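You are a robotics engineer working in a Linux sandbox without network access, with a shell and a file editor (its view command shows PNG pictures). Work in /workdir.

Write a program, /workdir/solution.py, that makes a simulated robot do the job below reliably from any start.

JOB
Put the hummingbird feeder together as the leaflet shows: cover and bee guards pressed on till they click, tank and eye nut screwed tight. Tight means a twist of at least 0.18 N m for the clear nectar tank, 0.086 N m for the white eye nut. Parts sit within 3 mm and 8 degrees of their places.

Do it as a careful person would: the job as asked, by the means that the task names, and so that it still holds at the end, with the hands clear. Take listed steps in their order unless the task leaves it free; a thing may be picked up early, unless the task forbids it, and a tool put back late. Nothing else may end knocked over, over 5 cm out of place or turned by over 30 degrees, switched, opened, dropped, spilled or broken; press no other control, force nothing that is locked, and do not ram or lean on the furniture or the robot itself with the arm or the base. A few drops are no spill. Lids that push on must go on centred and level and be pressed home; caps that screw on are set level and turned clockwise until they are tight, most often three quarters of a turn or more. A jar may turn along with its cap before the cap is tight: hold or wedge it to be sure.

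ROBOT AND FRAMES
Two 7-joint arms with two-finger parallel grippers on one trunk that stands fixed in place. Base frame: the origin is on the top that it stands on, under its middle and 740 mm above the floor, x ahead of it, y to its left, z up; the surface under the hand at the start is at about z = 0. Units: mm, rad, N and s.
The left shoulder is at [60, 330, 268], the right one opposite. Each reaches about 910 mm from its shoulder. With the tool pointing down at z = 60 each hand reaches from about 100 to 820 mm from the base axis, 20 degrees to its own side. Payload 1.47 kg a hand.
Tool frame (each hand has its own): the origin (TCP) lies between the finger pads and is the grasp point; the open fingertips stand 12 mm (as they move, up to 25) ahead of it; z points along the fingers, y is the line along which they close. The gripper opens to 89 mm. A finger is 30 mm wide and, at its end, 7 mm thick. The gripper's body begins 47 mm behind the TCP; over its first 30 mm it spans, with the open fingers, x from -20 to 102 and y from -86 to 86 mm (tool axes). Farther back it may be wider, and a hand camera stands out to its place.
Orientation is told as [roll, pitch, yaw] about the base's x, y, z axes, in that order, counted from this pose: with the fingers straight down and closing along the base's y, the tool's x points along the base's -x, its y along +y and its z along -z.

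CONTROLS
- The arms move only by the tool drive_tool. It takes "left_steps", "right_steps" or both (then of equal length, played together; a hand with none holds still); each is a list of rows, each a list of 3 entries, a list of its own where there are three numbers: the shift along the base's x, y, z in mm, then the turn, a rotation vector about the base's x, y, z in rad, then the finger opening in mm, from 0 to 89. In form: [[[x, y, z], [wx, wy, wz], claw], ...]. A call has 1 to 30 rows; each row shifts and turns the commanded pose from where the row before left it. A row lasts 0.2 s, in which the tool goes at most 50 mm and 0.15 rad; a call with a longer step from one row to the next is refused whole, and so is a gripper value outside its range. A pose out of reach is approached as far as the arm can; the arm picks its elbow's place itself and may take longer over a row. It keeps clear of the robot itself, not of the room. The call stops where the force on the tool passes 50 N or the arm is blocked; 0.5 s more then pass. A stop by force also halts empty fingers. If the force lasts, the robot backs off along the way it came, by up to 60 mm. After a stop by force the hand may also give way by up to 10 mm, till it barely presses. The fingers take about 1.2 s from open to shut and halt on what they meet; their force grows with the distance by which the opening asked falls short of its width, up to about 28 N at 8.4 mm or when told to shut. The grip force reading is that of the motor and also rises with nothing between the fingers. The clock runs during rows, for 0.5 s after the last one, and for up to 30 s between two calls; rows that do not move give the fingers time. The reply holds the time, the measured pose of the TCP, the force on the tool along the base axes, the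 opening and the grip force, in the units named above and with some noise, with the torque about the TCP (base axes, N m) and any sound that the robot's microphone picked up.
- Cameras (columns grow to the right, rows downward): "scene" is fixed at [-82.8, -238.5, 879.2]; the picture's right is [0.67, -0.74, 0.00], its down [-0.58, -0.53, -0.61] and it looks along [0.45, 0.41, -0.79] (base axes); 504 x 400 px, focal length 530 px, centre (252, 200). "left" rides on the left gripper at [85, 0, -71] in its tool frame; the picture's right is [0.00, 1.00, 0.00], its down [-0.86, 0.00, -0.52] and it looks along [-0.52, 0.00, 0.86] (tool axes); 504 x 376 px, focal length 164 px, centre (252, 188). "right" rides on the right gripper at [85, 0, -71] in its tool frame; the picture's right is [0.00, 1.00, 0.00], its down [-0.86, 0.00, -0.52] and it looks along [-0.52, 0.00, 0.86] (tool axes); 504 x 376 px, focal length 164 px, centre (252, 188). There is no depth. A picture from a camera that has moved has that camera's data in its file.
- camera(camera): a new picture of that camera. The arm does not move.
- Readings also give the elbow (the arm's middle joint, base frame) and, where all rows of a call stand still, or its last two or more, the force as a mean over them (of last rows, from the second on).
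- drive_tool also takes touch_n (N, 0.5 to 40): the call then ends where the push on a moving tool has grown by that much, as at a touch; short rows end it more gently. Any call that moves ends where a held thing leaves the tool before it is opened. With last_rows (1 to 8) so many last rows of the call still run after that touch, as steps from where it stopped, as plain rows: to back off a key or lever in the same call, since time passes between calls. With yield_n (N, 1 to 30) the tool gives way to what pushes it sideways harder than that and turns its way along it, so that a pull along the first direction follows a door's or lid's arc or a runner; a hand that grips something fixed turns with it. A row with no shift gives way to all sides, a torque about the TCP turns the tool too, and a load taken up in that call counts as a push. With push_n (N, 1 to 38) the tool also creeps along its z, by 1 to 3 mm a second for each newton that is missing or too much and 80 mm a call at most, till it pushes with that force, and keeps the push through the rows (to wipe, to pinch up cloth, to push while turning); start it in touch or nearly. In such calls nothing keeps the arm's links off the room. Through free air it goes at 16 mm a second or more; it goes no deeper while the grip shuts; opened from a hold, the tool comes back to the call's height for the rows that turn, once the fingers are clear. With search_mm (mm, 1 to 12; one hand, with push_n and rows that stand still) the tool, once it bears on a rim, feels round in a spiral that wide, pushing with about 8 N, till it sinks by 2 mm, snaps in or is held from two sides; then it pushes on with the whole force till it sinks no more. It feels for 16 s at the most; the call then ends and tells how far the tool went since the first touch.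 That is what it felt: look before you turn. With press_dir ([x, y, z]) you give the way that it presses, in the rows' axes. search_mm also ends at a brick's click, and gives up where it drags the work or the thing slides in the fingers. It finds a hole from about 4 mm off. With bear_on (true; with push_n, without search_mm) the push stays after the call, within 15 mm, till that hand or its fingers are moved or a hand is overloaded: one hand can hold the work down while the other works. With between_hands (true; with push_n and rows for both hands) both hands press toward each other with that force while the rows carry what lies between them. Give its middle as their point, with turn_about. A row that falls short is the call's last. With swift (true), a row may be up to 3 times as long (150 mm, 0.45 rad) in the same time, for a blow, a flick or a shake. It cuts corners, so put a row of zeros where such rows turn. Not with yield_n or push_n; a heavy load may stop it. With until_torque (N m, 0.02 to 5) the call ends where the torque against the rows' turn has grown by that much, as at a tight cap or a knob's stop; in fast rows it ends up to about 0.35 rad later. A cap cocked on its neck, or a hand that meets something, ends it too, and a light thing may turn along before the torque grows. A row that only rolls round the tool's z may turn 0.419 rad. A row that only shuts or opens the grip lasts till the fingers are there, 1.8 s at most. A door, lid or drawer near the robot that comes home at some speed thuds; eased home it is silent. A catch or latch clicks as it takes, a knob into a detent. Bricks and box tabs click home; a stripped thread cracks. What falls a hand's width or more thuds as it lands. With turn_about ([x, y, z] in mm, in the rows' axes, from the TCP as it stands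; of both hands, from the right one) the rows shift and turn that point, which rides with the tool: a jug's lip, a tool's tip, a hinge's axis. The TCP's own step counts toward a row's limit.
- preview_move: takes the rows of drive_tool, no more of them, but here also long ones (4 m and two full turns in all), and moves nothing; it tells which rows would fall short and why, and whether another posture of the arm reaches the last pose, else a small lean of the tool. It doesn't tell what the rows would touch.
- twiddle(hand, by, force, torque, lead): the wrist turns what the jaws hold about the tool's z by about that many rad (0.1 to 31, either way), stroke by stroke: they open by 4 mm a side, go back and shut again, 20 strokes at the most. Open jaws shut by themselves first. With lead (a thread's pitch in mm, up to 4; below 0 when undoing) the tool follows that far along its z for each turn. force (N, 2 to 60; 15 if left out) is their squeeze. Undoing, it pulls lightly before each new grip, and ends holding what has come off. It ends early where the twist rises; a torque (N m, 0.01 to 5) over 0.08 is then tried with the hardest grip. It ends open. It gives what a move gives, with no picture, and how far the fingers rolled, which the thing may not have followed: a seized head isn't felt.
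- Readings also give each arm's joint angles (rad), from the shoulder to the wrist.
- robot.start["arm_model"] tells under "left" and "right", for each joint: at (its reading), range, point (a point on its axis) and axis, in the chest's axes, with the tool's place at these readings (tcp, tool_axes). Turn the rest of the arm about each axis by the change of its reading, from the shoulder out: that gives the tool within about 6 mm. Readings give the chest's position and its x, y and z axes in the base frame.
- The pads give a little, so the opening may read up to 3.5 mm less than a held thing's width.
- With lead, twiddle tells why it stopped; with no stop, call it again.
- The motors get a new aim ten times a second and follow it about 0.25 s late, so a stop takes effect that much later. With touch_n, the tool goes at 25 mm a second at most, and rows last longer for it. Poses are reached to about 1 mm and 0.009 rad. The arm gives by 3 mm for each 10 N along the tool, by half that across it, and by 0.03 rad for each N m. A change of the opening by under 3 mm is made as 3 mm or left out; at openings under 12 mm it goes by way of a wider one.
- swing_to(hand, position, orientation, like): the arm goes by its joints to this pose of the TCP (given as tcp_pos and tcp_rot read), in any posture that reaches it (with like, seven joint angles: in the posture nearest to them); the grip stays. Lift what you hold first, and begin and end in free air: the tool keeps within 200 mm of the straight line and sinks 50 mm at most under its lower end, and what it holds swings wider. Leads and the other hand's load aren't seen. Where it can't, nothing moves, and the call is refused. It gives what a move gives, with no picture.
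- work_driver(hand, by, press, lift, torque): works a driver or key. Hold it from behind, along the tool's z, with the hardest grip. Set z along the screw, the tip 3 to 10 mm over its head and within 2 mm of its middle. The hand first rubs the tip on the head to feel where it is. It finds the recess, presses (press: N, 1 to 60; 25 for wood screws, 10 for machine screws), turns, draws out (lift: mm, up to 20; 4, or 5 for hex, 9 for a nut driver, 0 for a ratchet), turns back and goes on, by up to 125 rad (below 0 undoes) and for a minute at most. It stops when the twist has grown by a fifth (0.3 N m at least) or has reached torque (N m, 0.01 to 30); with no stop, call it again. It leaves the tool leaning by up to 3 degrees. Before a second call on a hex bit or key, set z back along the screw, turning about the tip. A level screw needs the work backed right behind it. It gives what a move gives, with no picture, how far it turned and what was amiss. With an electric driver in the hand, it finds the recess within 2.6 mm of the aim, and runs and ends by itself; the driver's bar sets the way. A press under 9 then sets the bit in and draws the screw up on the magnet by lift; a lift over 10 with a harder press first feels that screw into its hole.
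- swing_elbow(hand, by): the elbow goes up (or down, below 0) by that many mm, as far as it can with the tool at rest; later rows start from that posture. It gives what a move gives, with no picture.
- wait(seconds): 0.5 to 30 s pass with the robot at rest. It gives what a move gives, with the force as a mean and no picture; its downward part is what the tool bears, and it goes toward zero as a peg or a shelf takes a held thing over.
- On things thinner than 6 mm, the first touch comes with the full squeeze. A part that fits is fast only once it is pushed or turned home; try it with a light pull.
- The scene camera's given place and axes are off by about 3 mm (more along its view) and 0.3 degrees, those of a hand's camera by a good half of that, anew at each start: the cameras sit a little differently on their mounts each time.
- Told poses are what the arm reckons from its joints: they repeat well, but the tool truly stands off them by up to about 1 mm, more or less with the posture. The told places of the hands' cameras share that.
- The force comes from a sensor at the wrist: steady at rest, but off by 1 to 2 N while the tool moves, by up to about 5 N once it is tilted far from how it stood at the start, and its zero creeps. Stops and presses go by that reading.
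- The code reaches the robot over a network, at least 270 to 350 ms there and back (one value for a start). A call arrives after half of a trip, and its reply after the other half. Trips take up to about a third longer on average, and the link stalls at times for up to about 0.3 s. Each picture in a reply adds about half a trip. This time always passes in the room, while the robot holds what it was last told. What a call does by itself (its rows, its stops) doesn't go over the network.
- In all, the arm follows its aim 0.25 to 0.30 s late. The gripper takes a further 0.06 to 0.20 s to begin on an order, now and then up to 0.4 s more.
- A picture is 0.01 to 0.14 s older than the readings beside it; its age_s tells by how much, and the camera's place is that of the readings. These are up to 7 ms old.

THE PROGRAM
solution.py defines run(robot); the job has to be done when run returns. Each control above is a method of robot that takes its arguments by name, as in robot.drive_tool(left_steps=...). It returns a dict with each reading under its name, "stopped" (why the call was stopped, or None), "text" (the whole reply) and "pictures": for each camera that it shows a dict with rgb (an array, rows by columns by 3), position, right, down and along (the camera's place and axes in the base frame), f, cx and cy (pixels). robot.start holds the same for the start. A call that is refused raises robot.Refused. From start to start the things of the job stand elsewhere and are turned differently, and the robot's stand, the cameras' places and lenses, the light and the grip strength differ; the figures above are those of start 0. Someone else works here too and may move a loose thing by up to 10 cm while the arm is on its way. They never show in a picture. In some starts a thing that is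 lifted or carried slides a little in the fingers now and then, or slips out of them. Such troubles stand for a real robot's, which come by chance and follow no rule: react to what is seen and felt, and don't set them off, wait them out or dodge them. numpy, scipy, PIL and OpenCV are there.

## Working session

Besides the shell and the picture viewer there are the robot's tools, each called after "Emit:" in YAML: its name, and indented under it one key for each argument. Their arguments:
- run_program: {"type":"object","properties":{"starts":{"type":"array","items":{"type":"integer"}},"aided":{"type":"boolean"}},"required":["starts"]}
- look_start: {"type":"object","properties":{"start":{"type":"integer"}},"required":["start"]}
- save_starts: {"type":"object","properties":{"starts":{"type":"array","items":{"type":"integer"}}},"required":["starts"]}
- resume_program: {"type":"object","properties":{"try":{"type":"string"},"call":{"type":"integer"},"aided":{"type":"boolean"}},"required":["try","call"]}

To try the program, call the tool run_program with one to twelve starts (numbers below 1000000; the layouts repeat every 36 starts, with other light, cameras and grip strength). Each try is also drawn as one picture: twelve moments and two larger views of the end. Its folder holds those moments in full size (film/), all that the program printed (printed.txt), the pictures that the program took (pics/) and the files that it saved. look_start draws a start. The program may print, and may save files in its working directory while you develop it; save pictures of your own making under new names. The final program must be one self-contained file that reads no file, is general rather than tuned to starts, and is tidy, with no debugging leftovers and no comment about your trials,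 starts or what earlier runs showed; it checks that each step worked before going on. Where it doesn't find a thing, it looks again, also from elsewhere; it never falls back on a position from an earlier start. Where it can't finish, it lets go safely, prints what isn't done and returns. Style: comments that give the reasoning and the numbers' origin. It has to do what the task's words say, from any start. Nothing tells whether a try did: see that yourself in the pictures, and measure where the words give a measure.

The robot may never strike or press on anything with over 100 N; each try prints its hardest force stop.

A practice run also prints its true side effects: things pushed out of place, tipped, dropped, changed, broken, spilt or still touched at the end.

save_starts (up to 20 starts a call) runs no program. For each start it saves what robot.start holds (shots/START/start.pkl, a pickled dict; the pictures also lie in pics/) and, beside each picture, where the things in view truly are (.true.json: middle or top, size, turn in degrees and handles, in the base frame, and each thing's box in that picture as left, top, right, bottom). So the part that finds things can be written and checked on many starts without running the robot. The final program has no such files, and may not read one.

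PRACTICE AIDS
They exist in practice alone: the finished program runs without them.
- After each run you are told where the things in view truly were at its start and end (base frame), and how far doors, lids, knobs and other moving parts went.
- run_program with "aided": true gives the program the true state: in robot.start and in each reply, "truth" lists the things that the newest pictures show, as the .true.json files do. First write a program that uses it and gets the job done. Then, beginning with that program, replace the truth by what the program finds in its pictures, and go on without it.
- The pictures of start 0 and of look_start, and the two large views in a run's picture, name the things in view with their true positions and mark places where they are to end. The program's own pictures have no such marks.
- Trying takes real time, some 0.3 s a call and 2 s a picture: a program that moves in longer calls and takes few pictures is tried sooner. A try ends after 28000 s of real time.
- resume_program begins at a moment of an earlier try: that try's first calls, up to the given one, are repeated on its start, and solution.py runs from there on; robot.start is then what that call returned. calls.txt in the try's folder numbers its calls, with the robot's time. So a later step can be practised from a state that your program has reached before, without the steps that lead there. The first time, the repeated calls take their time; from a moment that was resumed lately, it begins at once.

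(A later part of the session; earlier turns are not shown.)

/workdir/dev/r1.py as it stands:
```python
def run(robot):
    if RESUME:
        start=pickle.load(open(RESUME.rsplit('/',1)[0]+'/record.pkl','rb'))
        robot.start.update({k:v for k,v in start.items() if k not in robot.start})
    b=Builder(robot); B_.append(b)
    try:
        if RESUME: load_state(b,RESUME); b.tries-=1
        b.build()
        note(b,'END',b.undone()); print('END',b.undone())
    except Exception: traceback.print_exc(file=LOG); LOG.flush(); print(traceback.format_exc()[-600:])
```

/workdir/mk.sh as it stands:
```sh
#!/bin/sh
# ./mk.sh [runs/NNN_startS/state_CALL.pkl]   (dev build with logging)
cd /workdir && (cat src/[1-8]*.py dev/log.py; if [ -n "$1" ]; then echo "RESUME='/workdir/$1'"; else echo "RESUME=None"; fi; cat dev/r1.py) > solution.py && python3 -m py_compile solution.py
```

```bash
cd /workdir && sed -n 1,380p src/80_job.py
```

```text
# ======================================================================================
# The job
# ======================================================================================

class Step:
    """One picture of the leaflet. seats: the part's poses on the cover. entry, lean: see Seat.
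    proud: a part that first bears higher than this over its seat has missed the hole.
    press: the most (N) that it is pressed with in the grip to make it click.
    torque (N m), pitch: how tight it has to be screwed, and on what thread."""

    def __init__(self, kind, seats, entry, proud=3.5, lean=25 * DEG,
                 press=0, torque=0.0, pitch=0.0):
        self.kind, self.seats, self.entry, self.proud, self.lean = kind, seats, entry, proud, lean
        self.press, self.torque, self.pitch = press, torque, pitch


def four_seats(radius, z):
    return [spin(EZ, k * PI / 2) @ pose((radius, 0, z)) for k in range(4)]


# Heights are those at which the parts come to rest. Both threads are 9 mm long.
STEPS = [Step(COVER, [np.eye(4)], 10, 6, lean=40 * DEG, press=48),
         Step(PERCH, four_seats(SOCKET_AT, DECK), 13, lean=32 * DEG),
         Step(FLOWER, four_seats(TUBE_AT, DECK), 20),
         Step(GUARD, four_seats(TUBE_AT, DECK + 11.2), 9, press=22),
         Step(TANK, [pose(DECK * EZ)], 20, 12.5, torque=0.18, pitch=4.0),
         Step(HAT, [pose((DECK + TANK_TOP - 14) * EZ)], 61),
         Step(MOAT, [pose((DECK + TANK_TOP + 16) * EZ)], 33),
         Step(NUT, [pose((DECK + TANK_TOP + 38) * EZ)], 12, 12.5, torque=0.086, pitch=1.5)]
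THREAD = 9.0

# The finished feeder's outline from above, perches included.
FOOTPRINT = np.concatenate([COVER.cloud] + [apply(S, PERCH.cloud) for S in STEPS[1].seats])[:, :2]
FOOTPRINT = FOOTPRINT[np.linalg.norm(FOOTPRINT, axis=1) > 64]
FOOTPRINT = FOOTPRINT[np.unique(np.round(FOOTPRINT / 3), axis=0, return_index=True)[1]]


def beside_feeder(thing, X):
    """How far, seen from above, a thing lies from the finished feeder with its cover at X."""
    cloud = apply(inv(X) @ thing.X, thing.kind.cloud)[:, :2]
    return float(cKDTree(FOOTPRINT).query(cloud)[0].min())


def attempt(work, *arguments):
    """Whatever goes wrong in a piece of work, be it a refused call, leaves room for a new try."""
    try:
        work(*arguments)
    except Exception as trouble:
        print(f"Trouble: {trouble}.")


class Builder(Watcher):
    """Puts the feeder together."""

    def __init__(self, robot):
        super().__init__(robot)
        self.barred = []        # tool poses at which a grip has failed
        self.detours = 0        # how often the next part has been set down on its way
        self.yaw = 0.0          # that the cover is to get
        self.doubts = []        # what is fitted but not as it should be
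        self.held_back = np.zeros(3)        # the sum of the shifts made under the present push

    # ---- What to do next -------------------------------------------------------------

    def base(self):
        """The basin, with or without its cover."""
        return self.feeder or self.find(BASIN)[0]

    def cover_pose(self):
        if self.feeder is not None:
            return self.feeder.X
        return pose(self.base().X[:3, 3] + COVER_SEAT * EZ, rot(EZ * self.yaw))

    def find(self, kind):
        """The loose parts of a kind, the best seen first; looks the table over if none is known."""
        for turn in (0.0, 0.35, -0.35):
            if self.scene.loose(kind):
                break
            self.survey(turn)
        if not self.scene.loose(kind):
            raise Trouble(f"no {kind.name} is to be found")
        return sorted(self.scene.loose(kind), key=lambda t: -t.rating)

    def free_seats(self, step):
        if step.kind is COVER:
            return [] if self.feeder else step.seats
        taken = [t.seat for t in self.feeder_parts() if t.kind is step.kind]
        return [S for S in step.seats if all(norm((S - T)[:3, 3]) > 10 for T in taken)]

    def seats(self, step):
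        X = self.cover_pose()
        return [Seat(step.kind, X @ S, step.entry, step.lean, step.torque > 0)
                for S in self.free_seats(step)]

    def strain(self, hand, points):
        """By how much places lie outside the ring in which an arm works most freely."""
        radius = np.linalg.norm((points - self.rig.arms[hand].shoulder)[..., :2], axis=-1)
        return np.maximum(np.abs(radius - 450) - 100, 0)

    def fitters(self):
        """The hand that reaches the feeder best, and the other if it does nearly as well."""
        strains = {hand: self.strain(hand, self.base().middle) for hand in HANDS}
        hands = sorted(HANDS, key=strains.get)
        return hands[:1 + int(strains[hands[1]] < strains[hands[0]] + 50)]

    def clearance(self, places, without):
        """How far places lie from the things and from the room kept round feeder and feet."""
        free = np.linalg.norm((places - self.base().middle)[:, :2], axis=1) - 130
        for thing in self.scene.things:
            if thing is not without:
                local = apply(inv(thing.X), places)
                free = np.minimum(free, box_distances(thing.kind.box, local)[0])
        for foot in [arm.shoulder for arm in self.rig.arms.values()] + [np.zeros(3)]:
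            free = np.minimum(free, np.linalg.norm((places - foot)[:, :2], axis=1) - 200)
        return free

    def spots(self, kind, hand, count, without=None):
        """Free places on the table that both this hand and the feeder's nearer hand reach."""
        scene, feeder = self.scene, self.base().middle
        x, y = np.meshgrid(np.arange(100, 800, 20.0), np.arange(-800, 800, 20.0))
        places = np.c_[x.ravel(), y.ravel(), np.zeros(x.size)]
        size = kind.radius if kind is not TANK else 30
        free = self.clearance(places, without)
        strain = self.strain(hand, places) + self.strain(self.fitters()[0], places)
        cost = (np.maximum(size + 90 - free, 0) + 0.5 * strain
                + 0.05 * np.linalg.norm(places - feeder, axis=1))
        out = []
        for margin, k in itertools.product((70, 25), np.argsort(cost)):     # from the table's edge
            if len(out) == count:
                break
            if (free[k] > size + 12 and scene.on_table(places[k], size + margin)
                    and all(norm(places[k] - p) > 70 for p in out)):
                out.append(places[k])
        return out

    def plan(self, thing, goals_for, hands=HANDS, sides=24):
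        """The cheapest plan of either hand; goals_for(hand) gives the goals."""
        best = None
        for hand in hands:
            goals = goals_for(hand)
            planner = Planner(self.room(hand, thing), hand, thing.kind)
            plan = goals and planner.plan(thing.X, goals, self.barred, sides)
            if plan:
                plan.cost += 0.2 * (hand in self.aside) + 0.3 * (hand not in self.calibrated)
                best = plan if best is None or plan.cost < best.cost else best
        return best

    def plan_aside(self, thing, hands=HANDS):
        """A plan to a free place, lying as it is best fitted from, or else a step toward that."""
        kind, best = thing.kind, None
        now = kind.lie_of(thing.X)[0]
        lies = sorted(range(len(kind.lies)),
                      key=lambda k: (k > 0, k == now, -kind.lies[k] @ kind.lies[0]))
        for count, sides in ((3, 24), (10, 96)):        # in a tight corner a few degrees matter
            for k in lies:
                def goals_for(hand):
                    return [Spot(kind, kind.lies[k], xy)
                            for xy in self.spots(kind, hand, count, thing)]

                plan = self.plan(thing, goals_for, hands, sides)
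                if plan:
                    # Taking it once more will cost about 3.5. A mere change of place is no use
                    # twice in a row.
                    plan.cost += (k > 0) * (3.5 + (k == now) * (20 if self.detours % 2 else 6))
                    best = plan if best is None or plan.cost < best.cost else best
                if best and best.cost < 6:
                    return best
            if best:
                break
        return best

    def plan_for(self, thing, step, hands=HANDS):
        """Straight to a seat, unless that is awkward and setting the part down first is not."""
        direct = None
        if step:        # where setting it down hasn't brought it to a fitter, either hand will do
            for some in [self.fitters(), HANDS][:1 + thing.moved]:
                some = [hand for hand in some if hand in hands]
                direct = direct or self.plan(thing, lambda _: self.seats(step), some)
        if direct and direct.cost < 3 + self.tries:
            return direct
        aside = self.plan_aside(thing, hands)
        return aside if not direct or (aside and aside.cost + 1 < direct.cost) else direct

    # ---- Taking and letting go -------------------------------------------------------

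    def fetch(self, kind, step, only=None):
        """Takes a part of that kind, for the step's seats if it can be, else for a free place.
        Gives the plan; None if the only part that was wanted has gone."""
        thing, looked = only, {}
        for _ in range(8):
            if thing in self.scene.things and (thing is only or thing in looked):
                things = [thing]
            elif only is not None:
                return None
            else:       # those nearest to the feeder would be in the way later
                things = self.find(kind)[:kind.count]
                things.sort(key=lambda t: norm(t.middle - self.base().middle))
            # The hand that has just looked at it has the first say.
            plans = ((t, (looked.get(t) in HANDS and self.plan_for(t, step, [looked[t]]))
                      or self.plan_for(t, step)) for t in things)
            thing, plan = next(((t, p) for t, p in plans if p), (things[0], None))
            self.note("plan", kind.name, thing.X, plan)
            if plan is None:
                if looked.get(thing) == "afresh":
                    return self.fetch_neighbour(thing, step)
                # Its pose may be mistaken, and the grips that failed may have done so for that.
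                looked[thing], thing.range, self.barred = "afresh", np.inf, []
                self.look_round(thing.middle)
            elif isinstance(plan.goal, Seat) and plan.hand not in self.calibrated:
                self.calibrate(plan.hand, self.base())
            elif looked.get(thing) == plan.hand:
                self.take(thing, plan)
                return plan
            else:
                before = thing.middle
                self.inspect(plan.hand, thing, plan.pick)
                looked[thing] = plan.hand if norm(thing.middle - before) < 25 else None
        raise Trouble(f"the {kind.name} could not be taken")

    def fetch_neighbour(self, thing, step):
        """Where the hand can't get at a part, it clears away the nearest other one."""
        def distance(t):
            return box_distances(t.kind.box, apply(inv(t.X), thing.middle[None]))[0, 0]

        near = [t for kind in PARTS[1:] for t in self.scene.loose(kind)
                if t is not thing and distance(t) < 130]
        near.sort(key=distance)
        neighbour = step and next((t for t in near if self.plan_aside(t)), None)
        return self.fetch(neighbour.kind, None, neighbour) if neighbour else self.push_out(thing)

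    def pushes(self, thing):
        """The ways to push a part toward open table, best first: hand, tool pose, shift."""
        planners = [Planner(self.room(hand, thing), hand, thing.kind) for hand in HANDS]
        room, ways = planners[0].room, np.array([level(k * PI / 12) for k in range(24)])
        least = min(room.gap(thing.X, thing.kind.box), 3) - 1
        ways = ways[np.argsort(-self.clearance(thing.middle + 70 * ways, thing))]
        for way in [*(70 * ways), *(25 * ways)]:
            path = (shifted(thing.X, way * k / 5) for k in range(1, 6))
            if (self.scene.on_table(thing.middle + way, thing.kind.radius + 15)
                    and all(room.gap(X, thing.kind.box) > least for X in path)):
                found = [(cost, p.hand, T) for p in planners
                         for cost, T in itertools.islice(p.pushes(thing.X, way), 2)]
                for _, hand, T in sorted(found, key=lambda push: push[0])[:2]:
                    yield hand, T, way

    def push_out(self, thing):
        """Where no grip reaches a part, the shut fingers slide it out to where one does."""
        rig = self.rig
        for hand, T, way in itertools.islice(self.pushes(thing), 8):
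            rig.fingers(hand, 0)
            if (self.visit(hand, backed(T, 30))
                    and rig.in_reach(hand, rig.rows(hand, [T, shifted(T, way)]))):
                rig.settle_at(hand, backed(T, 30))
                if not rig.drive(hand, [T], mm=4, touch_n=4):
                    rig.drive(hand, [shifted(T, way)], mm=4, touch_n=5)
                    rig.play(hand, rig.slide(hand, -5 * unit(way), 1))
                rig.drive(hand, [backed(rig.tool(hand), 30)], mm=10)
                self.note("PUSH", thing.kind.name, hand, T, way)
                thing.range = np.inf
                return self.look_round(thing.middle + 0.7 * way)
        raise Trouble(f"there is no way to take the {thing.kind.name}")

    def stand_off(self, kind, G, width):
        """How far back along its fingers the hand is free of a part that it holds at G."""
        nearest = apply(inv(G), kind.hull)[:, 2].min()
        return float(np.clip(tip_z(open_for(width)) - nearest + 6, 12, 45))

    def take(self, thing, plan):
        rig, hand, kind = self.rig, plan.hand, thing.kind
        rig.fingers(hand, open_for(plan.width))
        before = backed(plan.pick, self.stand_off(kind, plan.G, plan.width))
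        if not (self.visit(hand, before)
                and rig.in_reach(hand, rig.rows(hand, [plan.pick, plan.lifted]))):
            self.barred.append(plan.pick)
            raise Trouble(f"the {hand} hand can't get at the {kind.name}")
        rig.settle_at(hand, before)
        thing.range = np.inf        # from here on it may have been disturbed
        stopped = rig.drive(hand, [plan.pick], mm=4, touch_n=5)
        if not stopped:
            rig.settle_at(hand, plan.pick, 0.6)
            rig.fingers(hand, 0)
        if stopped or not -4 < rig.opening(hand) - plan.width < 2:
            self.barred.append(plan.pick)
            rig.fingers(hand, open_for(plan.width))
            rig.drive(hand, [before])
            raise Trouble(f"the grip on the {kind.name} failed")
        # The pads centre the part and square it up; what is left of the hand's error stays.
        off = (inv(plan.pick) @ rig.tool(hand))[:3, 3]
        self.load = Load(hand, kind, plan.G @ pose(off * (1, 0, 1)), plan.width, thing.X)
        for gone in self.scene.loose(kind) if kind.count == 1 else [thing]:
            self.scene.things.remove(gone)      # a second one of its kind was a mistake
        self.move(hand, [plan.lifted], mm=11)

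    def let_go(self):
        """Opens the fingers a little and draws them back; gives the part as it was left."""
        rig, load, self.load = self.rig, self.load, None
        thing = Thing(load.kind, rig.tool(load.hand) @ inv(load.G))
        thing.moved = True
        self.scene.things.append(thing)
        rig.fingers(load.hand, open_for(load.width))
        back = backed(rig.tool(load.hand), self.stand_off(load.kind, load.G, load.width))
        rig.drive(load.hand, [back], mm=15)
        return thing

    def lower(self, T, below, force):
        """Sinks till it bears with that force, at most so far below pose T; False if it doesn't."""
        rig, hand = self.rig, self.load.hand
        at = rig.tool(hand)
        end = shifted(at, (T[2, 3] - below - at[2, 3]) * EZ)
        stopped = rig.drive(hand, [end], mm=1.5, touch_n=force)
        if stopped and "force on the tool changed" not in stopped:
            raise Trouble(f"setting the {self.load.kind.name} down was stopped ({stopped})")
        return bool(stopped)

    def bring_over(self, T, height):
        """Takes the load to that height over pose T. It may hang lower than is known, so the
        last 25 mm are felt; False if it bears on something there."""
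        rig, hand, above = self.rig, self.load.hand, shifted(T, height * EZ)
        self.travel(hand, shifted(above, 25 * EZ))
        if rig.drive(hand, [above], mm=2, touch_n=4):
            self.note("EARLY TOUCH", (rig.tool(hand) - T)[:3, 3])
            self.load.slid = True
            return False
        rig.settle_at(hand, above)
        return True

    def rest_for(self, goals, like):
        """The best pose for the load at one of the goals; of equals, the one most like a pose."""
        load = self.load
        planner = Planner(self.room(load.hand), load.hand, load.kind, 0.0)
        rests = [planner.best_rest(goal, load.G, load.width, like=like) + (goal,) for goal in goals]
        return min(rests, key=lambda r: r[0], default=(np.inf, None, None))[1:]

    def free_rest(self):
        """Where the load can be left: lying as well as this grip allows, or else where it lay."""
        load, kind = self.load, self.load.kind
        places = self.spots(kind, load.hand, 8)
        lies = sorted(kind.lies,
                      key=lambda d: Spot(kind, d, (0, 0)).lean(load.G) - (d is kind.lies[0]))
        back = [Seat(kind, load.origin, LIFT, twins=False)]
        for goals in [[Spot(kind, d, xy) for xy in places] for d in lies] + [back]:
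            rest, goal = self.rest_for(goals, None)
            if rest is not None:
                return rest, goal
        raise Trouble(f"there is no place for the {kind.name}")

    def put_down(self, plan=None):
        """Sets the load down, once a look has shown that the place is still free."""
        load, kind = self.load, self.load.kind
        for again in range(3):
            rest, goal = self.free_rest() if again or plan is None else (plan.rest, plan.goal)
            near, T = apply(rest, kind.middle), rest @ load.G
            pictures = self.look(load.hand, near * (1, 1, 0), 20, T[2, 3] + 60, T)
            self.scene.update(pictures, near, 150)
            rest, goal = self.rest_for([goal], rest)
            if rest is not None and (isinstance(goal, Seat)
                                     or self.room(load.hand).gap(rest, kind.box) > 5):
                drop = apply(rest, kind.hull)[:, 2].min()
                if self.bring_over(rest @ load.G, goal.entry + 15 * load.astray):
                    self.lower(rest @ load.G, 0 if drop > 0.2 else 5, 3)
                return self.let_go()
        raise Trouble(f"the {kind.name} could not be set down")

    # ---- Fitting ---------------------------------------------------------------------

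    def measure_base(self, hand, like, height):
        """Looks at the feeder from that TCP height, and follows it if it has been moved."""
        for _ in range(3):
            base = self.base()
            mark = self.landmark() or base
            near = mark.middle
            pictures = self.look(hand, near, mark.kind.radius, height - near[2], like,
                                 self.feeder_parts() + [base])
            if self.feeder is None:
                self.scene.update(pictures, near, 200, base)
                found = bool(self.scene.loose(BASIN))
            else:
                found = self.measure_feeder(pictures)
```

```bash
cd /workdir && sed -n 380,740p src/80_job.py
```

```text
                found = self.measure_feeder(pictures)
                if found:
                    self.scene.update(pictures, self.feeder.middle, 170)
            if found and norm((self.base().middle - near)[:2]) < 25:
                return pictures
        raise Trouble("the feeder is not to be found")

    def fit_on(self, step, plan):
        """Takes the load to its seat and makes it fast; where it won't go in, puts it down."""
        rig, load, hand, rest = self.rig, self.load, plan.hand, plan.rest
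        for _ in range(3):
            before, T = self.cover_pose(), rest @ load.G
            self.measure_base(hand, T, T[2, 3] + step.entry + 35)
            rest, _ = self.rest_for(self.seats(step), self.cover_pose() @ inv(before) @ rest)
            # A part that is to be screwed has to sit squarely on the tool's axis.
            if rest is None or (self.tries < 6 and (load.astray or (load.slid and step.torque))):
                break
            T = rest @ load.G
            if self.bring_over(T, step.entry + 6):
                rig.sounds.clear()
                load.weight = rig.read(hand, "contact_force")[2]
                if (self.slide_in(step, T) or self.caught()) and self.make_fast(step, rest):
                    return
            self.rise(hand, max(T[2, 3] + step.entry, rig.tool(hand)[2, 3]) + 10)
            if load.slid:
                break
        self.put_down()

    def make_fast(self, step, rest):
        """Screws or presses the load home, lets go and checks it; False: not on its thread."""
        hand, name = self.load.hand, step.kind.name
        if step.torque and not self.screw(step, rest @ self.load.G):
            return False
        self.press(hand, step.press)
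        if step.kind is COVER and self.clicked():
            self.draw_from_leaflet()
        thing = self.let_go()
        # A pop while screwing is the cover's; a push down the feeder's axis clicks it on again.
        for _ in range(3):
            if ((step.kind is GUARD and not self.clicked())
                    or (step.torque and self.last_heard() == "pop")):
                self.press_on_top(hand, thing)
        if step.press and not self.clicked():
            raise Trouble(f"the {name} did not click")
        if self.last_heard() == "pop":
            self.doubts.append(f"something came unclicked when the {name} was fitted")
        self.check_seat(hand, step, thing, inv(self.cover_pose()) @ rest)
        return True

    def draw_from_leaflet(self):
        """The perches will reach out by 112 mm. So that they can't ride up the leaflet's slope
        when the feeder turns, the covered basin is slid out to 130 mm before its foot."""
        rig, load, leaflet = self.rig, self.load, self.scene.leaflet
        at = rig.tool(load.hand)
        short = 0 if leaflet is None else 130 + (inv(leaflet) @ at @ inv(load.G))[0, 3]
        if short > 5:
            T = shifted(at, -short * leaflet[:3, 0])
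            if self.room(load.hand, self.base()).hand_gap(T, load.width) > 3:
                self.note("DRAW", short)
                rig.drive(load.hand, [T], mm=3, touch_n=8)

    def slide_in(self, step, T):
        """Lowers the load into its seat, feeling for the hole if it bears on the rim."""
        rig, hand = self.rig, self.load.hand

        def is_in():
            return rig.tool(hand)[2, 3] - T[2, 3] <= step.proud or self.clicked()

        if not self.lower(T, 10, 7):
            return False
        self.note("touch", step.kind.name, (rig.tool(hand) - T)[:3, 3])
        if rig.tool(hand)[2, 3] > T[2, 3] + step.entry + 1.5:
            self.load.slid = True       # that is higher than any rim, so it is held otherwise
            return False
        # On a chamfer a steady push is enough, and unlike the search it doesn't drag the feeder.
        for search in ({}, {"search_mm": 3}):
            if not is_in():
                rig.stand(hand, 5, push_n=9, press_dir=[0, 0, -1], **search)
                self.note("after push", search, (rig.tool(hand) - T)[:3, 3])
        if not is_in():     # it may have found the hole and be jammed in it
            rig.drive(hand, [shifted(rig.tool(hand), 4 * EZ)])
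            return self.lower(T, 10, 7) and is_in()
        return True

    def caught(self):
        """Pulls lightly: a load that has caught brings the feeder's weight (1.8 N and more) with
        it, and is then set down again."""
        rig, load = self.rig, self.load
        rig.play(load.hand, rig.slide(load.hand, 7 * EZ, 3) + rig.still(load.hand, 3))
        extra = load.weight - rig.read(load.hand, "contact_force")[2]
        self.note("pull", extra)
        if extra > 0.9:
            rig.play(load.hand, rig.slide(load.hand, -6 * EZ, 4))
        return extra > 0.9

    def last_heard(self):
        """A push fit snaps or clicks as it takes, and pops when it comes apart."""
        return (["nothing"] + re.findall("snap|click|pop", " ".join(self.rig.sounds)))[-1]

    def clicked(self):
        return self.last_heard() in ("snap", "click")

    def hold_back(self, hand, start):
        """Under load the arm creeps outward and would drag the feeder; this shift undoes that.
        The arm gives by 0.15 mm for each newton across the tool."""
        off = start - self.rig.tool(hand)[:3, 3] + 0.15 * self.rig.read(hand, "contact_force")
        shift = np.clip(off, -2, 2) * (1, 1, 0)
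        self.held_back = self.held_back + shift
        return shift

    def relieve(self, hand):
        """Takes the push off, and those shifts with it, or the hand would spring on letting go."""
        rig, shift, self.held_back = self.rig, -self.held_back, np.zeros(3)
        if rig.read(hand, "contact_force")[2] > 5:
            rig.play(hand, rig.slide(hand, shift, 6), push_n=3, press_dir=[0, 0, -1])

    def press(self, hand, most):
        """Pushes harder and harder till the click is heard. Past the 38 N that push_n goes to,
        each mm that the arm is told to sink adds 2.2 N."""
        rig, start = self.rig, self.rig.tool(hand)[:3, 3]
        for push in (15, 22, 28, 33, 38, 42, 45, 48):
            if self.clicked() or push > most:
                break
            back = self.hold_back(hand, start)
            if push <= 38:
                rig.play(hand, rig.slide(hand, back, 5), push_n=push, press_dir=[0, 0, -1])
            else:
                sink = np.clip((push - rig.read(hand, "contact_force")[2]) / 2.2, 0, 2.5)
                rig.play(hand, rig.slide(hand, back - sink * EZ, 2) + rig.still(hand, 2))
            self.note("press", push, rig.tool(hand)[:3, 3] - start, rig.read(hand, "contact_force"), rig.sounds)
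        self.relieve(hand)

    def press_on_top(self, hand, thing):
        """The pads can't push as hard as the shut fingertips can."""
        rig, at = self.rig, self.rig.tool(hand)
        top = apply(thing.X, (0, 0, thing.kind.hull[:, 2].max()))
        T = turned(at, align(at[:3, 2], -EZ), at[:3, 3])
        T[:3, 3] = top + (tip_z(0) + 12) * EZ
        self.rise(hand, T[2, 3])
        rig.fingers(hand, 0)
        rig.drive(hand, [T])
        rig.settle_at(hand, T)
        if rig.drive(hand, [shifted(T, -20 * EZ)], mm=1.5, touch_n=5):      # else it isn't there
            self.press(hand, 48)
        rig.play(hand, rig.slide(hand, 20 * EZ, 3))

    def roll(self, hand):
        return self.rig.arms[hand].polar(self.rig.tool(hand), self.rig.joints(hand))[3]

    def turn(self, hand, angle, row, shift=np.zeros(3), **options):
        """Turns the tool clockwise in rows of that many rad; gives the reason if it was stopped."""
        count = math.ceil(abs(angle) / row)
        rows = [[(shift / count).tolist(), [0, 0, -angle / count], 0]] * count
        return self.rig.play(hand, rows, **options)

    def screw(self, step, T):
        """Turns the load clockwise, stroke by stroke, till it is tight; T: the tool's pose then.
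        False: it has not caught the thread, or was cocked and has been turned back."""
        rig, hand = self.rig, self.load.hand
        start, zeros = rig.tool(hand)[:3, 3], [rig.twist(hand)]
        length = 2 * PI * THREAD / step.pitch
        total, best = 0.0, 0.0
        for _ in range(30):
            if self.roll(hand) < -2.1 or not self.holds():
                if len(zeros) == 1 and not (self.holds() and self.caught()):
                    return False
                place = np.r_[start[:2], max(start[2] - total / length * THREAD, T[2, 3])]
                zeros.append(self.regrip(place))
            before, zero = self.roll(hand), np.mean(zeros[-4:])
            # With so light a push the feeder turns along before harm is done.
            stopped = self.turn(hand, before + 2.5, 0.2, push_n=7, until_torque=0.6 * step.torque)
            twist = rig.twist(hand) - zero
            self.note("twist", twist, total + before - self.roll(hand), stopped is not None, rig.tool(hand)[:3, 3], rig.read(hand, "contact_force"))
            if stopped or twist > 0.6 * step.torque or total > 1.3 * length:
                best = max(best, self.tighten(hand, step.torque, zero))
            total += before - self.roll(hand)
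            still_high = rig.tool(hand)[2, 3] > T[2, 3] + THREAD / 2
            if best > step.torque and len(zeros) == 1 and still_high:
                self.turn(hand, -total - 0.3, 0.1)
                return False
            if best > 1.5 * step.torque or total > 1.8 * length:
                break
        print(f"The {step.kind.name} is screwed on with {best:.2f} N m.")
        if best < 1.1 * step.torque:
            self.doubts.append(f"the {step.kind.name} is not tight ({best:.2f} N m)")
        return True

    def tighten(self, hand, torque, zero):
        """Short turns, up to 1.5 times the twist asked for; gives the most that was reached.
        The feeder is held by its friction on the table, 10 to 15 mm times the push. A hard push
        on its top can lever the cover off, so the push grows only when the twist doesn't."""
        rig, start = self.rig, self.rig.tool(hand)[:3, 3]
        best, push = 0.0, 90 * torque
        for count in range(24):
            if best > 1.5 * torque or self.roll(hand) < -2.6 or (count > 6 and best < 0.6 * torque):
                break
            self.turn(hand, 0.06, 0.015, self.hold_back(hand, start), push_n=min(push, 36))
            twist = rig.twist(hand) - zero
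            self.note("tighten", twist, push, rig.tool(hand)[:3, 3] - start, rig.read(hand, "contact_force"))
            if 0.6 * torque < twist < best + 0.15 * torque:
                push += 12 * torque
            best = max(best, twist)
        self.relieve(hand)
        return best

    def regrip(self, place):
        """Lets go, winds the wrist back and grips again there; gives the torque sensor's zero."""
        rig, load, hand = self.rig, self.load, self.load.hand
        at, angle = rig.tool(hand), PI if load.kind.fold else 1.45 * PI
        at = turned(at, align(at[:3, 2], -EZ), at[:3, 3])
        again = pose(place, rot(angle * EZ) @ at[:3, :3])
        # The fingers have to clear the nut's eye, and the palm the tank's stem.
        rig.asked[hand] = open_for(max(load.width, 29))
        up = [shifted(turned(at, a * EZ, at[:3, 3]), 8 * EZ) for a in (0, angle / 2, angle)]
        rig.play(hand, rig.still(hand, 1) + rig.rows(hand, up[:1])
                 + rig.rows(hand, up[1:], rad=0.4, start=up[0])
                 + rig.rows(hand, [again], start=up[-1]))
        rig.settle_at(hand, again, 1.0)
        zero = rig.twist(hand)
        rig.fingers(hand, 0)
        if not self.holds():
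            self.lost = self.let_go().middle
            raise Trouble(f"the new grip on the {load.kind.name} failed")
        return zero

    def on_thread(self, step):
        """The part of a step that has been left standing on its thread, if any."""
        seat = self.cover_pose() @ step.seats[0]
        return next((t for t in self.scene.loose(step.kind) if step.torque and t.X[2, 2] > 0.98
                     and norm((t.X - seat)[:2, 3]) < 30 and abs((t.X - seat)[2, 3]) < 15), None)

    def go_on_screwing(self, step, thing):
        """Grips such a part where it stands, without lifting it."""
        hand = self.fitters()[0]
        self.measure_base(hand, None, apply(thing.X, thing.kind.hull)[:, 2].max() + 60)
        self.inspect(hand, thing)
        plan = self.on_thread(step) and self.plan(thing, lambda _: self.seats(step), [hand])
        if plan:
            plan.lifted = plan.pick
            self.take(thing, plan)
            self.rig.sounds.clear()
            self.load.weight = 0.0
            if not self.make_fast(step, plan.rest):
                self.put_down()

    def check_seat(self, hand, step, thing, place):
        """Looks whether the part is in its seat; if not, it is looked for like a fallen one."""
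        scene, kind = self.scene, step.kind
        if kind is COVER:
            scene.things.remove(self.base())
            thing.kind, thing.X, self.feeder = BOWL, upright(thing.X, COVER_SEAT), thing
        else:
            thing.seat, thing.X = place, self.feeder.X @ place
        top = max(apply(t.X, t.kind.hull)[:, 2].max() for t in self.feeder_parts())
        pictures = self.measure_base(hand, self.rig.tool(hand), top + 55)
        if kind is not COVER:
            others = [t for t in scene.things if t is not thing]
            spread = (2, 2, 4, 0.1, 0.1, 0.2)
            found = fit(kind, thing.X, pictures, spread, (4, 2, 1.5), others=others)[1]
            overlap = scene.overlap(thing, pictures, 2)
            self.note("seated", kind.name, found, overlap)
            if found < 0.5 and overlap < 0.3 and not (step.press or step.torque):
                scene.things.remove(thing)
                self.lost = thing.middle
                raise Trouble(f"the {kind.name} is not in its seat")
        self.tries, self.detours, self.barred = 0, 0, []
        self.check_perches(hand, pictures)

    def make_room(self, width, kinds=PARTS):
        """Moves away the parts that are within that width of where the feeder will be. Before
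        the cover is on, it is first given the turn that keeps the feeder clearest of all else."""
        for _ in range(6):
            base = self.base()
            things = [t for t in self.scene.things
                      if t is not base and t.seat is None and t.kind is not COVER]
            if self.feeder is None:
                def crowding(yaw):
                    X = pose(base.X[:3, 3], rot(EZ * yaw))
                    return sum((1 if t.kind in PARTS else 3) * max(25 - beside_feeder(t, X), 0) ** 2
                               for t in things)
                self.yaw = min(np.arange(0, 90, 5) * DEG, key=crowding)
            close = [t for t in things if t.kind in kinds and not t.moved
                     and beside_feeder(t, self.cover_pose()) < width]
            if not close:
                return
            plan = self.fetch(close[0].kind, None, close[0])
            if plan:
                self.put_down(plan)

    def advance(self, step):
        """One try at bringing one part of the step nearer to its seat."""
        if TANK in self.scene.missing():        # standing, it is tall enough to be in the arms' way
            self.find(TANK)
        if self.on_thread(step):
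            return self.go_on_screwing(step, self.on_thread(step))
        if self.detours == 3:       # something may be in the hand's way at the seat
            self.detours += 1
            self.make_room(35)
        elif step.kind in (COVER, PERCH) and self.tries < 3:
            self.make_room(10 if step.kind is COVER else 5)
        elif step.kind is TANK and self.tries < 3:
            self.make_room(50, [HAT])       # tightening may swing the perches over it
            self.make_room(75, [MOAT, NUT])     # the fitted hat will keep the hand that far off
        plan = self.fetch(step.kind, step)
        if plan and isinstance(plan.goal, Seat):
            self.fit_on(step, plan)
        elif plan:
            self.detours += 1
            self.put_down(plan)

    def recover(self):
        """After trouble: looks where a part has fallen, and frees the hands."""
        rig, load = self.rig, self.load
        if load is not None and not self.holds():
            self.load, self.lost = None, rig.tool(load.hand)[:3, 3]
        if self.lost is not None:
            near, self.lost = self.lost, None
            self.look_round(near)
        if self.load is not None:
            self.put_down()

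    def next_step(self):
        return next((step for step in STEPS if self.free_seats(step)), None)

    def go_on(self):
        if self.scene.table is None:
            self.prepare()
        self.recover()
        self.advance(self.next_step())

    def free_hands(self):
        """Sets down what is still held, right where it is if there is no better place."""
        rig = self.rig
        if self.load is not None:
            attempt(self.recover)
        if self.load is not None:
            at = rig.tool(self.load.hand)
            rig.drive(self.load.hand, [shifted(at, -at[2, 3] * EZ)], mm=5, touch_n=3)
            self.let_go()

    def build(self):
        """Gives up after 15 tries at one part, 100 in all (17 would do without a mishap or a
        detour), or when the arms have run into things thrice."""
        for _ in range(100):
            if self.next_step() and self.tries < 15 and self.bumps < 3:
                self.tries += 1
                attempt(self.go_on)
        attempt(self.free_hands)
        for hand in HANDS:
            attempt(self.step_aside, hand)

    def undone(self):
        """What is still to be done, in words."""
        if self.feeder is None:
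            return ["the cover is not on the basin, and nothing is fitted to it"]
        return self.doubts + [f"{len(self.free_seats(step))} x {step.kind.name} not fitted"
                              for step in STEPS if self.free_seats(step)]
```

```bash
cd /workdir && ./mk.sh && grep -n "DONE" dev/sim.py | head; (DROP=0.12 DIST=1 nohup python3 dev/sim.py 18 71 > /tmp/sim/one_18.txt 2>&1 &)
```

```text
179:print(N,SEED,'DONE' if not b.next_step() else 'FAILED '+b.next_step().kind.name,f'{NC[0]} calls {time.time()-t0:.0f}s aside',len(b.aside),'|',EV[:8],T_[:8])
```

Emit:
run_program:
  starts: [63,90,64,65,66,67]

```text
start 63: the program ran to its end; ended at 1884 s after 995 calls; force stops 0; side effects: none; picture: runs/055_start63/film.png
truly, at the start (base frame, mm): feeder basin middle [176.0, 35.0, 12.0], turned 110.0 degrees; green perch middle [348.0, -434.0, 8.0], turned -93.0 degrees; white feeder flower middle [336.0, -154.0, 6.0], turned -31.0 degrees; green perch middle [360.0, -84.0, 8.0], turned -134.0 degrees; white feeder flower middle [369.0, -302.0, 6.0], turned -115.0 degrees; green perch middle [204.0, -157.0, 13.0], turned 79.0 degrees; white feeder flower middle [479.0, -426.0, 6.0], turned -164.0 degrees; green perch middle [452.0, -66.0, 8.0], turned 64.0 degrees; white feeder flower middle [117.0, -211.0, 6.0], turned 97.0 degrees; red rain hat middle [484.0, 260.0, 15.0], turned -92.0 degrees; green ant moat middle [148.0, 489.0, 11.0], turned 16.0 degrees; feeder cover middle [303.0, 249.0, 16.0], turned 177.0 degrees; yellow bee guard middle [392.0, 46.0, 8.0], turned 92.0 degrees; yellow bee guard middle [393.0, -19.0, 8.0], turned -24.0 degrees; yellow bee guard middle [320.0, 105.0, 8.0], turned -67.0 degrees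; yellow bee guard middle [482.0, -15.0, 8.0], turned -25.0 degrees
truly, at the end (base frame, mm): feeder basin middle [174.0, 39.0, 12.0], turned 47.0 degrees; green perch middle [254.0, 80.0, 29.0], turned 27.0 degrees; white feeder flower middle [133.0, 18.0, 34.0], turned -84.0 degrees; green perch middle [93.0, -1.0, 29.0], turned -153.0 degrees; green perch middle [133.0, 120.0, 29.0], turned 117.0 degrees; green perch middle [214.0, -41.0, 29.0], turned -63.0 degrees; red rain hat middle [174.0, 40.0, 151.0], turned -171.0 degrees; green ant moat middle [174.0, 40.0, 177.0], turned -139.0 degrees; feeder cover middle [174.0, 39.0, 32.0], turned 117.0 degrees; clear nectar tank middle [174.0, 39.0, 114.0], turned 178.0 degrees; white eye nut middle [174.0, 39.0, 209.0], turned -176.0 degrees
The tank is screwed on with 0.28 N m.
The eye nut is screwed on with 0.14 N m.
END []

start 90: the program ran to its end; ended at 1755 s after 983 calls; force stops 0; side effects: none; picture: runs/055_start90/film.png
truly, at the start (base frame, mm): feeder basin middle [374.0, 131.0, 12.0], turned 3.0 degrees; green perch middle [243.0, 102.0, 8.0], turned 160.0 degrees; white feeder flower middle [518.0, 185.0, 6.0], turned 125.0 degrees; green perch middle [513.0, 68.0, 8.0], turned -132.0 degrees; white feeder flower middle [459.0, 12.0, 6.0], turned -171.0 degrees; green perch middle [153.0, -82.0, 20.0], turned 10.0 degrees; white feeder flower middle [534.0, -122.0, 6.0], turned 66.0 degrees; green perch middle [466.0, -57.0, 8.0], turned 29.0 degrees; white feeder flower middle [127.0, -105.0, 6.0], turned 122.0 degrees; red rain hat middle [477.0, 385.0, 15.0], turned -94.0 degrees; green ant moat middle [468.0, 639.0, 11.0], turned 146.0 degrees; feeder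 cover middle [265.0, 333.0, 16.0], turned -159.0 degrees; yellow bee guard middle [526.0, 242.0, 8.0], turned -109.0 degrees; yellow bee guard middle [415.0, -219.0, 8.0], turned 168.0 degrees; yellow bee guard middle [375.0, -167.0, 8.0], turned -169.0 degrees; yellow bee guard middle [299.0, 2.0, 8.0], turned -180.0 degrees
truly, at the end (base frame, mm): feeder basin middle [384.0, 132.0, 12.0], turned -34.0 degrees; green perch middle [451.0, 192.0, 29.0], turned 43.0 degrees; green perch middle [318.0, 71.0, 29.0], turned -137.0 degrees; white feeder flower middle [353.0, 166.0, 34.0], turned 132.0 degrees; green perch middle [323.0, 198.0, 29.0], turned 133.0 degrees; white feeder flower middle [419.0, 162.0, 34.0], turned -29.0 degrees; green perch middle [445.0, 65.0, 29.0], turned -47.0 degrees; white feeder flower middle [349.0, 101.0, 34.0], turned 150.0 degrees; red rain hat middle [385.0, 132.0, 151.0], turned -144.0 degrees; green ant moat middle [385.0, 131.0, 177.0], turned 67.0 degrees; feeder cover middle [384.0, 132.0, 32.0], turned -137.0 degrees; yellow bee guard middle [353.0, 165.0, 47.0], turned -112.0 degrees; yellow bee guard middle [418.0, 163.0, 47.0], turned 95.0 degrees; clear nectar tank middle [384.0, 132.0, 114.0], turned 87.0 degrees; white eye nut middle [384.0, 132.0, 209.0], turned 7.0 degrees; drying block middle [440.0, 525.0, 11.0], turned -90.0 degrees
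The tank is screwed on with 0.30 N m.
The eye nut is screwed on with 0.15 N m.
END []

start 64: the program ran to its end; ended at 1480 s after 855 calls; force stops 0; side effects: none; picture: runs/055_start64/film.png
truly, at the start (base frame, mm): feeder basin middle [370.0, 316.0, 12.0], turned 14.0 degrees; green perch middle [93.0, -97.0, 8.0], turned -47.0 degrees; white feeder flower middle [369.0, 153.0, 6.0], turned 18.0 degrees; green perch middle [237.0, 169.0, 8.0], turned -100.0 degrees; white feeder flower middle [152.0, 125.0, 6.0], turned 90.0 degrees; green perch middle [447.0, 20.0, 8.0], turned 172.0 degrees; white feeder flower middle [429.0, 109.0, 6.0], turned -49.0 degrees; green perch middle [349.0, 13.0, 8.0], turned 9.0 degrees; white feeder flower middle [382.0, -56.0, 6.0], turned -100.0 degrees; red rain hat middle [511.0, 488.0, 15.0], turned 12.0 degrees; green ant moat middle [283.0, 463.0, 11.0], turned -126.0 degrees; feeder cover middle [80.0, 486.0, 16.0], turned -85.0 degrees; yellow bee guard middle [313.0, -134.0, 8.0], turned 80.0 degrees; yellow bee guard middle [600.0, -147.0, 8.0], turned 54.0 degrees; yellow bee guard middle [394.0, -167.0, 8.0], turned -133.0 degrees; yellow bee guard middle [195.0, 81.0, 8.0], turned 48.0 degrees
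truly, at the end (base frame, mm): feeder basin middle [385.0, 311.0, 12.0], turned -12.0 degrees; green perch middle [304.0, 352.0, 29.0], turned 153.0 degrees; white feeder flower middle [426.0, 291.0, 34.0], turned 45.0 degrees; green perch middle [465.0, 270.0, 29.0], turned -27.0 degrees; white feeder flower middle [342.0, 332.0, 34.0], turned 158.0 degrees; white feeder flower middle [363.0, 269.0, 34.0], turned -116.0 degrees; green perch middle [344.0, 231.0, 29.0], turned -117.0 degrees; red rain hat middle [384.0, 312.0, 151.0], turned -29.0 degrees; green ant moat middle [384.0, 311.0, 177.0], turned 179.0 degrees; feeder cover middle [385.0, 311.0, 32.0], turned 153.0 degrees; yellow bee guard middle [364.0, 270.0, 47.0], turned 40.0 degrees; yellow bee guard middle [344.0, 332.0, 47.0], turned -22.0 degrees; yellow bee guard middle [426.0, 290.0, 47.0], turned 83.0 degrees; clear nectar tank middle [385.0, 311.0, 114.0], turned -100.0 degrees; white eye nut middle [385.0, 311.0, 209.0], turned 39.0 degrees; drying block middle [440.0, 625.0, 11.0], turned -90.0 degrees
The tank is screwed on with 0.30 N m.
The eye nut is screwed on with 0.16 N m.
END []

start 65: the program ran to its end; ended at 1615 s after 917 calls; force stops 0; side effects: none; picture: runs/055_start65/film.png
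truly, at the start (base frame, mm): feeder basin middle [186.0, 30.0, 12.0], turned 66.0 degrees; green perch middle [476.0, 104.0, 8.0], turned 112.0 degrees; white feeder flower middle [486.0, -206.0, 6.0], turned -150.0 degrees; green perch middle [356.0, -413.0, 8.0], turned 81.0 degrees; white feeder flower middle [370.0, -291.0, 6.0], turned 11.0 degrees; green perch middle [386.0, -167.0, 8.0], turned -4.0 degrees; white feeder flower middle [568.0, -283.0, 6.0], turned 45.0 degrees; green perch middle [398.0, -103.0, 8.0], turned -52.0 degrees; white feeder flower middle [520.0, -378.0, 6.0], turned 110.0 degrees; red rain hat middle [541.0, 314.0, 15.0], turned 11.0 degrees; green ant moat middle [351.0, 508.0, 11.0], turned 81.0 degrees; feeder cover middle [305.0, 241.0, 16.0], turned 29.0 degrees; yellow bee guard middle [464.0, -5.0, 8.0], turned -175.0 degrees; yellow bee guard middle [351.0, 31.0, 8.0], turned 63.0 degrees; clear nectar tank middle [470.0, 540.0, 27.0], turned -154.0 degrees; white eye nut middle [289.0, 418.0, 9.0], turned -121.0 degrees
truly, at the end (base frame, mm): feeder basin middle [191.0, 26.0, 12.0], turned 29.0 degrees; green perch middle [205.0, -64.0, 29.0], turned -81.0 degrees; green perch middle [102.0, 12.0, 29.0], turned -171.0 degrees; green perch middle [178.0, 115.0, 29.0], turned 99.0 degrees; white feeder flower middle [197.0, -21.0, 34.0], turned -152.0 degrees; green perch middle [280.0, 39.0, 29.0], turned 9.0 degrees; red rain hat middle [191.0, 25.0, 151.0], turned -72.0 degrees; green ant moat middle [191.0, 25.0, 177.0], turned -31.0 degrees; feeder cover middle [191.0, 26.0, 32.0], turned 9.0 degrees; yellow bee guard middle [198.0, -20.0, 47.0], turned -31.0 degrees; clear nectar tank middle [191.0, 26.0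, 114.0], turned 9.0 degrees; white eye nut middle [191.0, 25.0, 209.0], turned 68.0 degrees
The tank is screwed on with 0.28 N m.
The eye nut is screwed on with 0.13 N m.
END []

start 66: the program ran to its end; ended at 1651 s after 927 calls; force stops 0; side effects: none; picture: runs/055_start66/film.png
truly, at the start (base frame, mm): feeder basin middle [303.0, 208.0, 12.0], turned -74.0 degrees; white feeder flower middle [391.0, -56.0, 6.0], turned -25.0 degrees; green perch middle [471.0, 279.0, 8.0], turned -68.0 degrees; white feeder flower middle [457.0, -66.0, 6.0], turned 153.0 degrees; green perch middle [328.0, 10.0, 8.0], turned -74.0 degrees; white feeder flower middle [616.0, -50.0, 6.0], turned -1.0 degrees; green perch middle [228.0, -233.0, 8.0], turned -96.0 degrees; white feeder flower middle [478.0, 156.0, 6.0], turned 8.0 degrees; red rain hat middle [464.0, 466.0, 15.0], turned -150.0 degrees; green ant moat middle [292.0, 666.0, 11.0], turned -174.0 degrees; feeder cover middle [88.0, 541.0, 16.0], turned 21.0 degrees; yellow bee guard middle [334.0, -237.0, 8.0], turned 25.0 degrees; yellow bee guard middle [460.0, 113.0, 8.0], turned -98.0 degrees; yellow bee guard middle [447.0, 8.0, 8.0], turned -8.0 degrees; yellow bee guard middle [478.0, -209.0, 8.0], turned 30.0 degrees; clear nectar tank middle [279.0, 391.0, 27.0], turned -8.0 degrees
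truly, at the end (base frame, mm): feeder basin middle [313.0, 214.0, 12.0], turned -155.0 degrees; green perch middle [399.0, 242.0, 29.0], turned 19.0 degrees; white feeder flower middle [327.0, 170.0, 34.0], turned -144.0 degrees; green perch middle [342.0, 128.0, 29.0], turned -71.0 degrees; white feeder flower middle [356.0, 229.0, 34.0], turned 164.0 degrees; green perch middle [228.0, 185.0, 29.0], turned -161.0 degrees; green perch middle [284.0, 299.0, 29.0], turned 109.0 degrees; red rain hat middle [313.0, 214.0, 151.0], turned 135.0 degrees; green ant moat middle [313.0, 214.0, 177.0], turned 65.0 degrees; feeder cover middle [313.0, 214.0, 32.0], turned -161.0 degrees; yellow bee guard middle [328.0, 170.0, 47.0], turned -45.0 degrees; white eye nut middle [313.0, 214.0, 209.0], turned -107.0 degrees; drying block middle [440.0, 625.0, 11.0], turned -90.0 degrees; honey biscuit box middle [315.0, -875.0, 20.0], turned 0.0 degrees; guava sweet box middle [180.0, -875.0, 17.0], turned 0.0 degrees
The tank is screwed on with 0.27 N m.
The eye nut is screwed on with 0.14 N m.
END []

start 67: the program ran to its end; ended at 1741 s after 940 calls; force stops 0; side effects: none; picture: runs/055_start67/film.png
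truly, at the start (base frame, mm): feeder basin middle [360.0, -149.0, 12.0], turned -82.0 degrees; green perch middle [181.0, -141.0, 8.0], turned -4.0 degrees; white feeder flower middle [248.0, -117.0, 6.0], turned 163.0 degrees; green perch middle [184.0, -233.0, 13.0], turned 72.0 degrees; white feeder flower middle [242.0, -550.0, 6.0], turned -22.0 degrees; green perch middle [347.0, -322.0, 8.0], turned -123.0 degrees; white feeder flower middle [443.0, -558.0, 6.0], turned -177.0 degrees; green perch middle [589.0, -522.0, 8.0], turned 107.0 degrees; white feeder flower middle [351.0, -404.0, 6.0], turned 83.0 degrees; red rain hat middle [454.0, 37.0, 15.0], turned -100.0 degrees; green ant moat middle [339.0, 187.0, 11.0], turned 112.0 degrees; feeder cover middle [159.0, 62.0, 16.0], turned 93.0 degrees; yellow bee guard middle [298.0, -25.0, 8.0], turned 42.0 degrees; yellow bee guard middle [471.0, -447.0, 8.0], turned -177.0 degrees; yellow bee guard middle [501.0, -293.0, 8.0], turned -52.0 degrees; yellow bee guard middle [534.0, -125.0, 8.0], turned 20.0 degrees
truly, at the end (base frame, mm): feeder basin middle [368.0, -147.0, 12.0], turned -128.0 degrees; green perch middle [365.0, -237.0, 29.0], turned -92.0 degrees; white feeder flower middle [322.0, -144.0, 34.0], turned 106.0 degrees; green perch middle [371.0, -57.0, 29.0], turned 88.0 degrees; white feeder flower middle [371.0, -101.0, 34.0], turned 16.0 degrees; green perch middle [458.0, -150.0, 29.0], turned -2.0 degrees; green perch middle [278.0, -144.0, 29.0], turned 178.0 degrees; white feeder flower middle [413.0, -148.0, 34.0], turned 141.0 degrees; red rain hat middle [368.0, -146.0, 151.0], turned -146.0 degrees; green ant moat middle [367.0, -146.0, 177.0], turned 51.0 degrees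; feeder cover middle [368.0, -147.0, 32.0], turned -2.0 degrees; yellow bee guard middle [414.0, -148.0, 47.0], turned -36.0 degrees; yellow bee guard middle [369.0, -101.0, 47.0], turned 123.0 degrees; yellow bee guard middle [322.0, -145.0, 47.0], turned -131.0 degrees; clear nectar tank middle [368.0, -147.0, 114.0], turned -133.0 degrees; white eye nut middle [368.0, -147.0, 209.0], turned 67.0 degrees
The tank is screwed on with 0.30 N m.
The eye nut is screwed on with 0.14 N m.
END []
```

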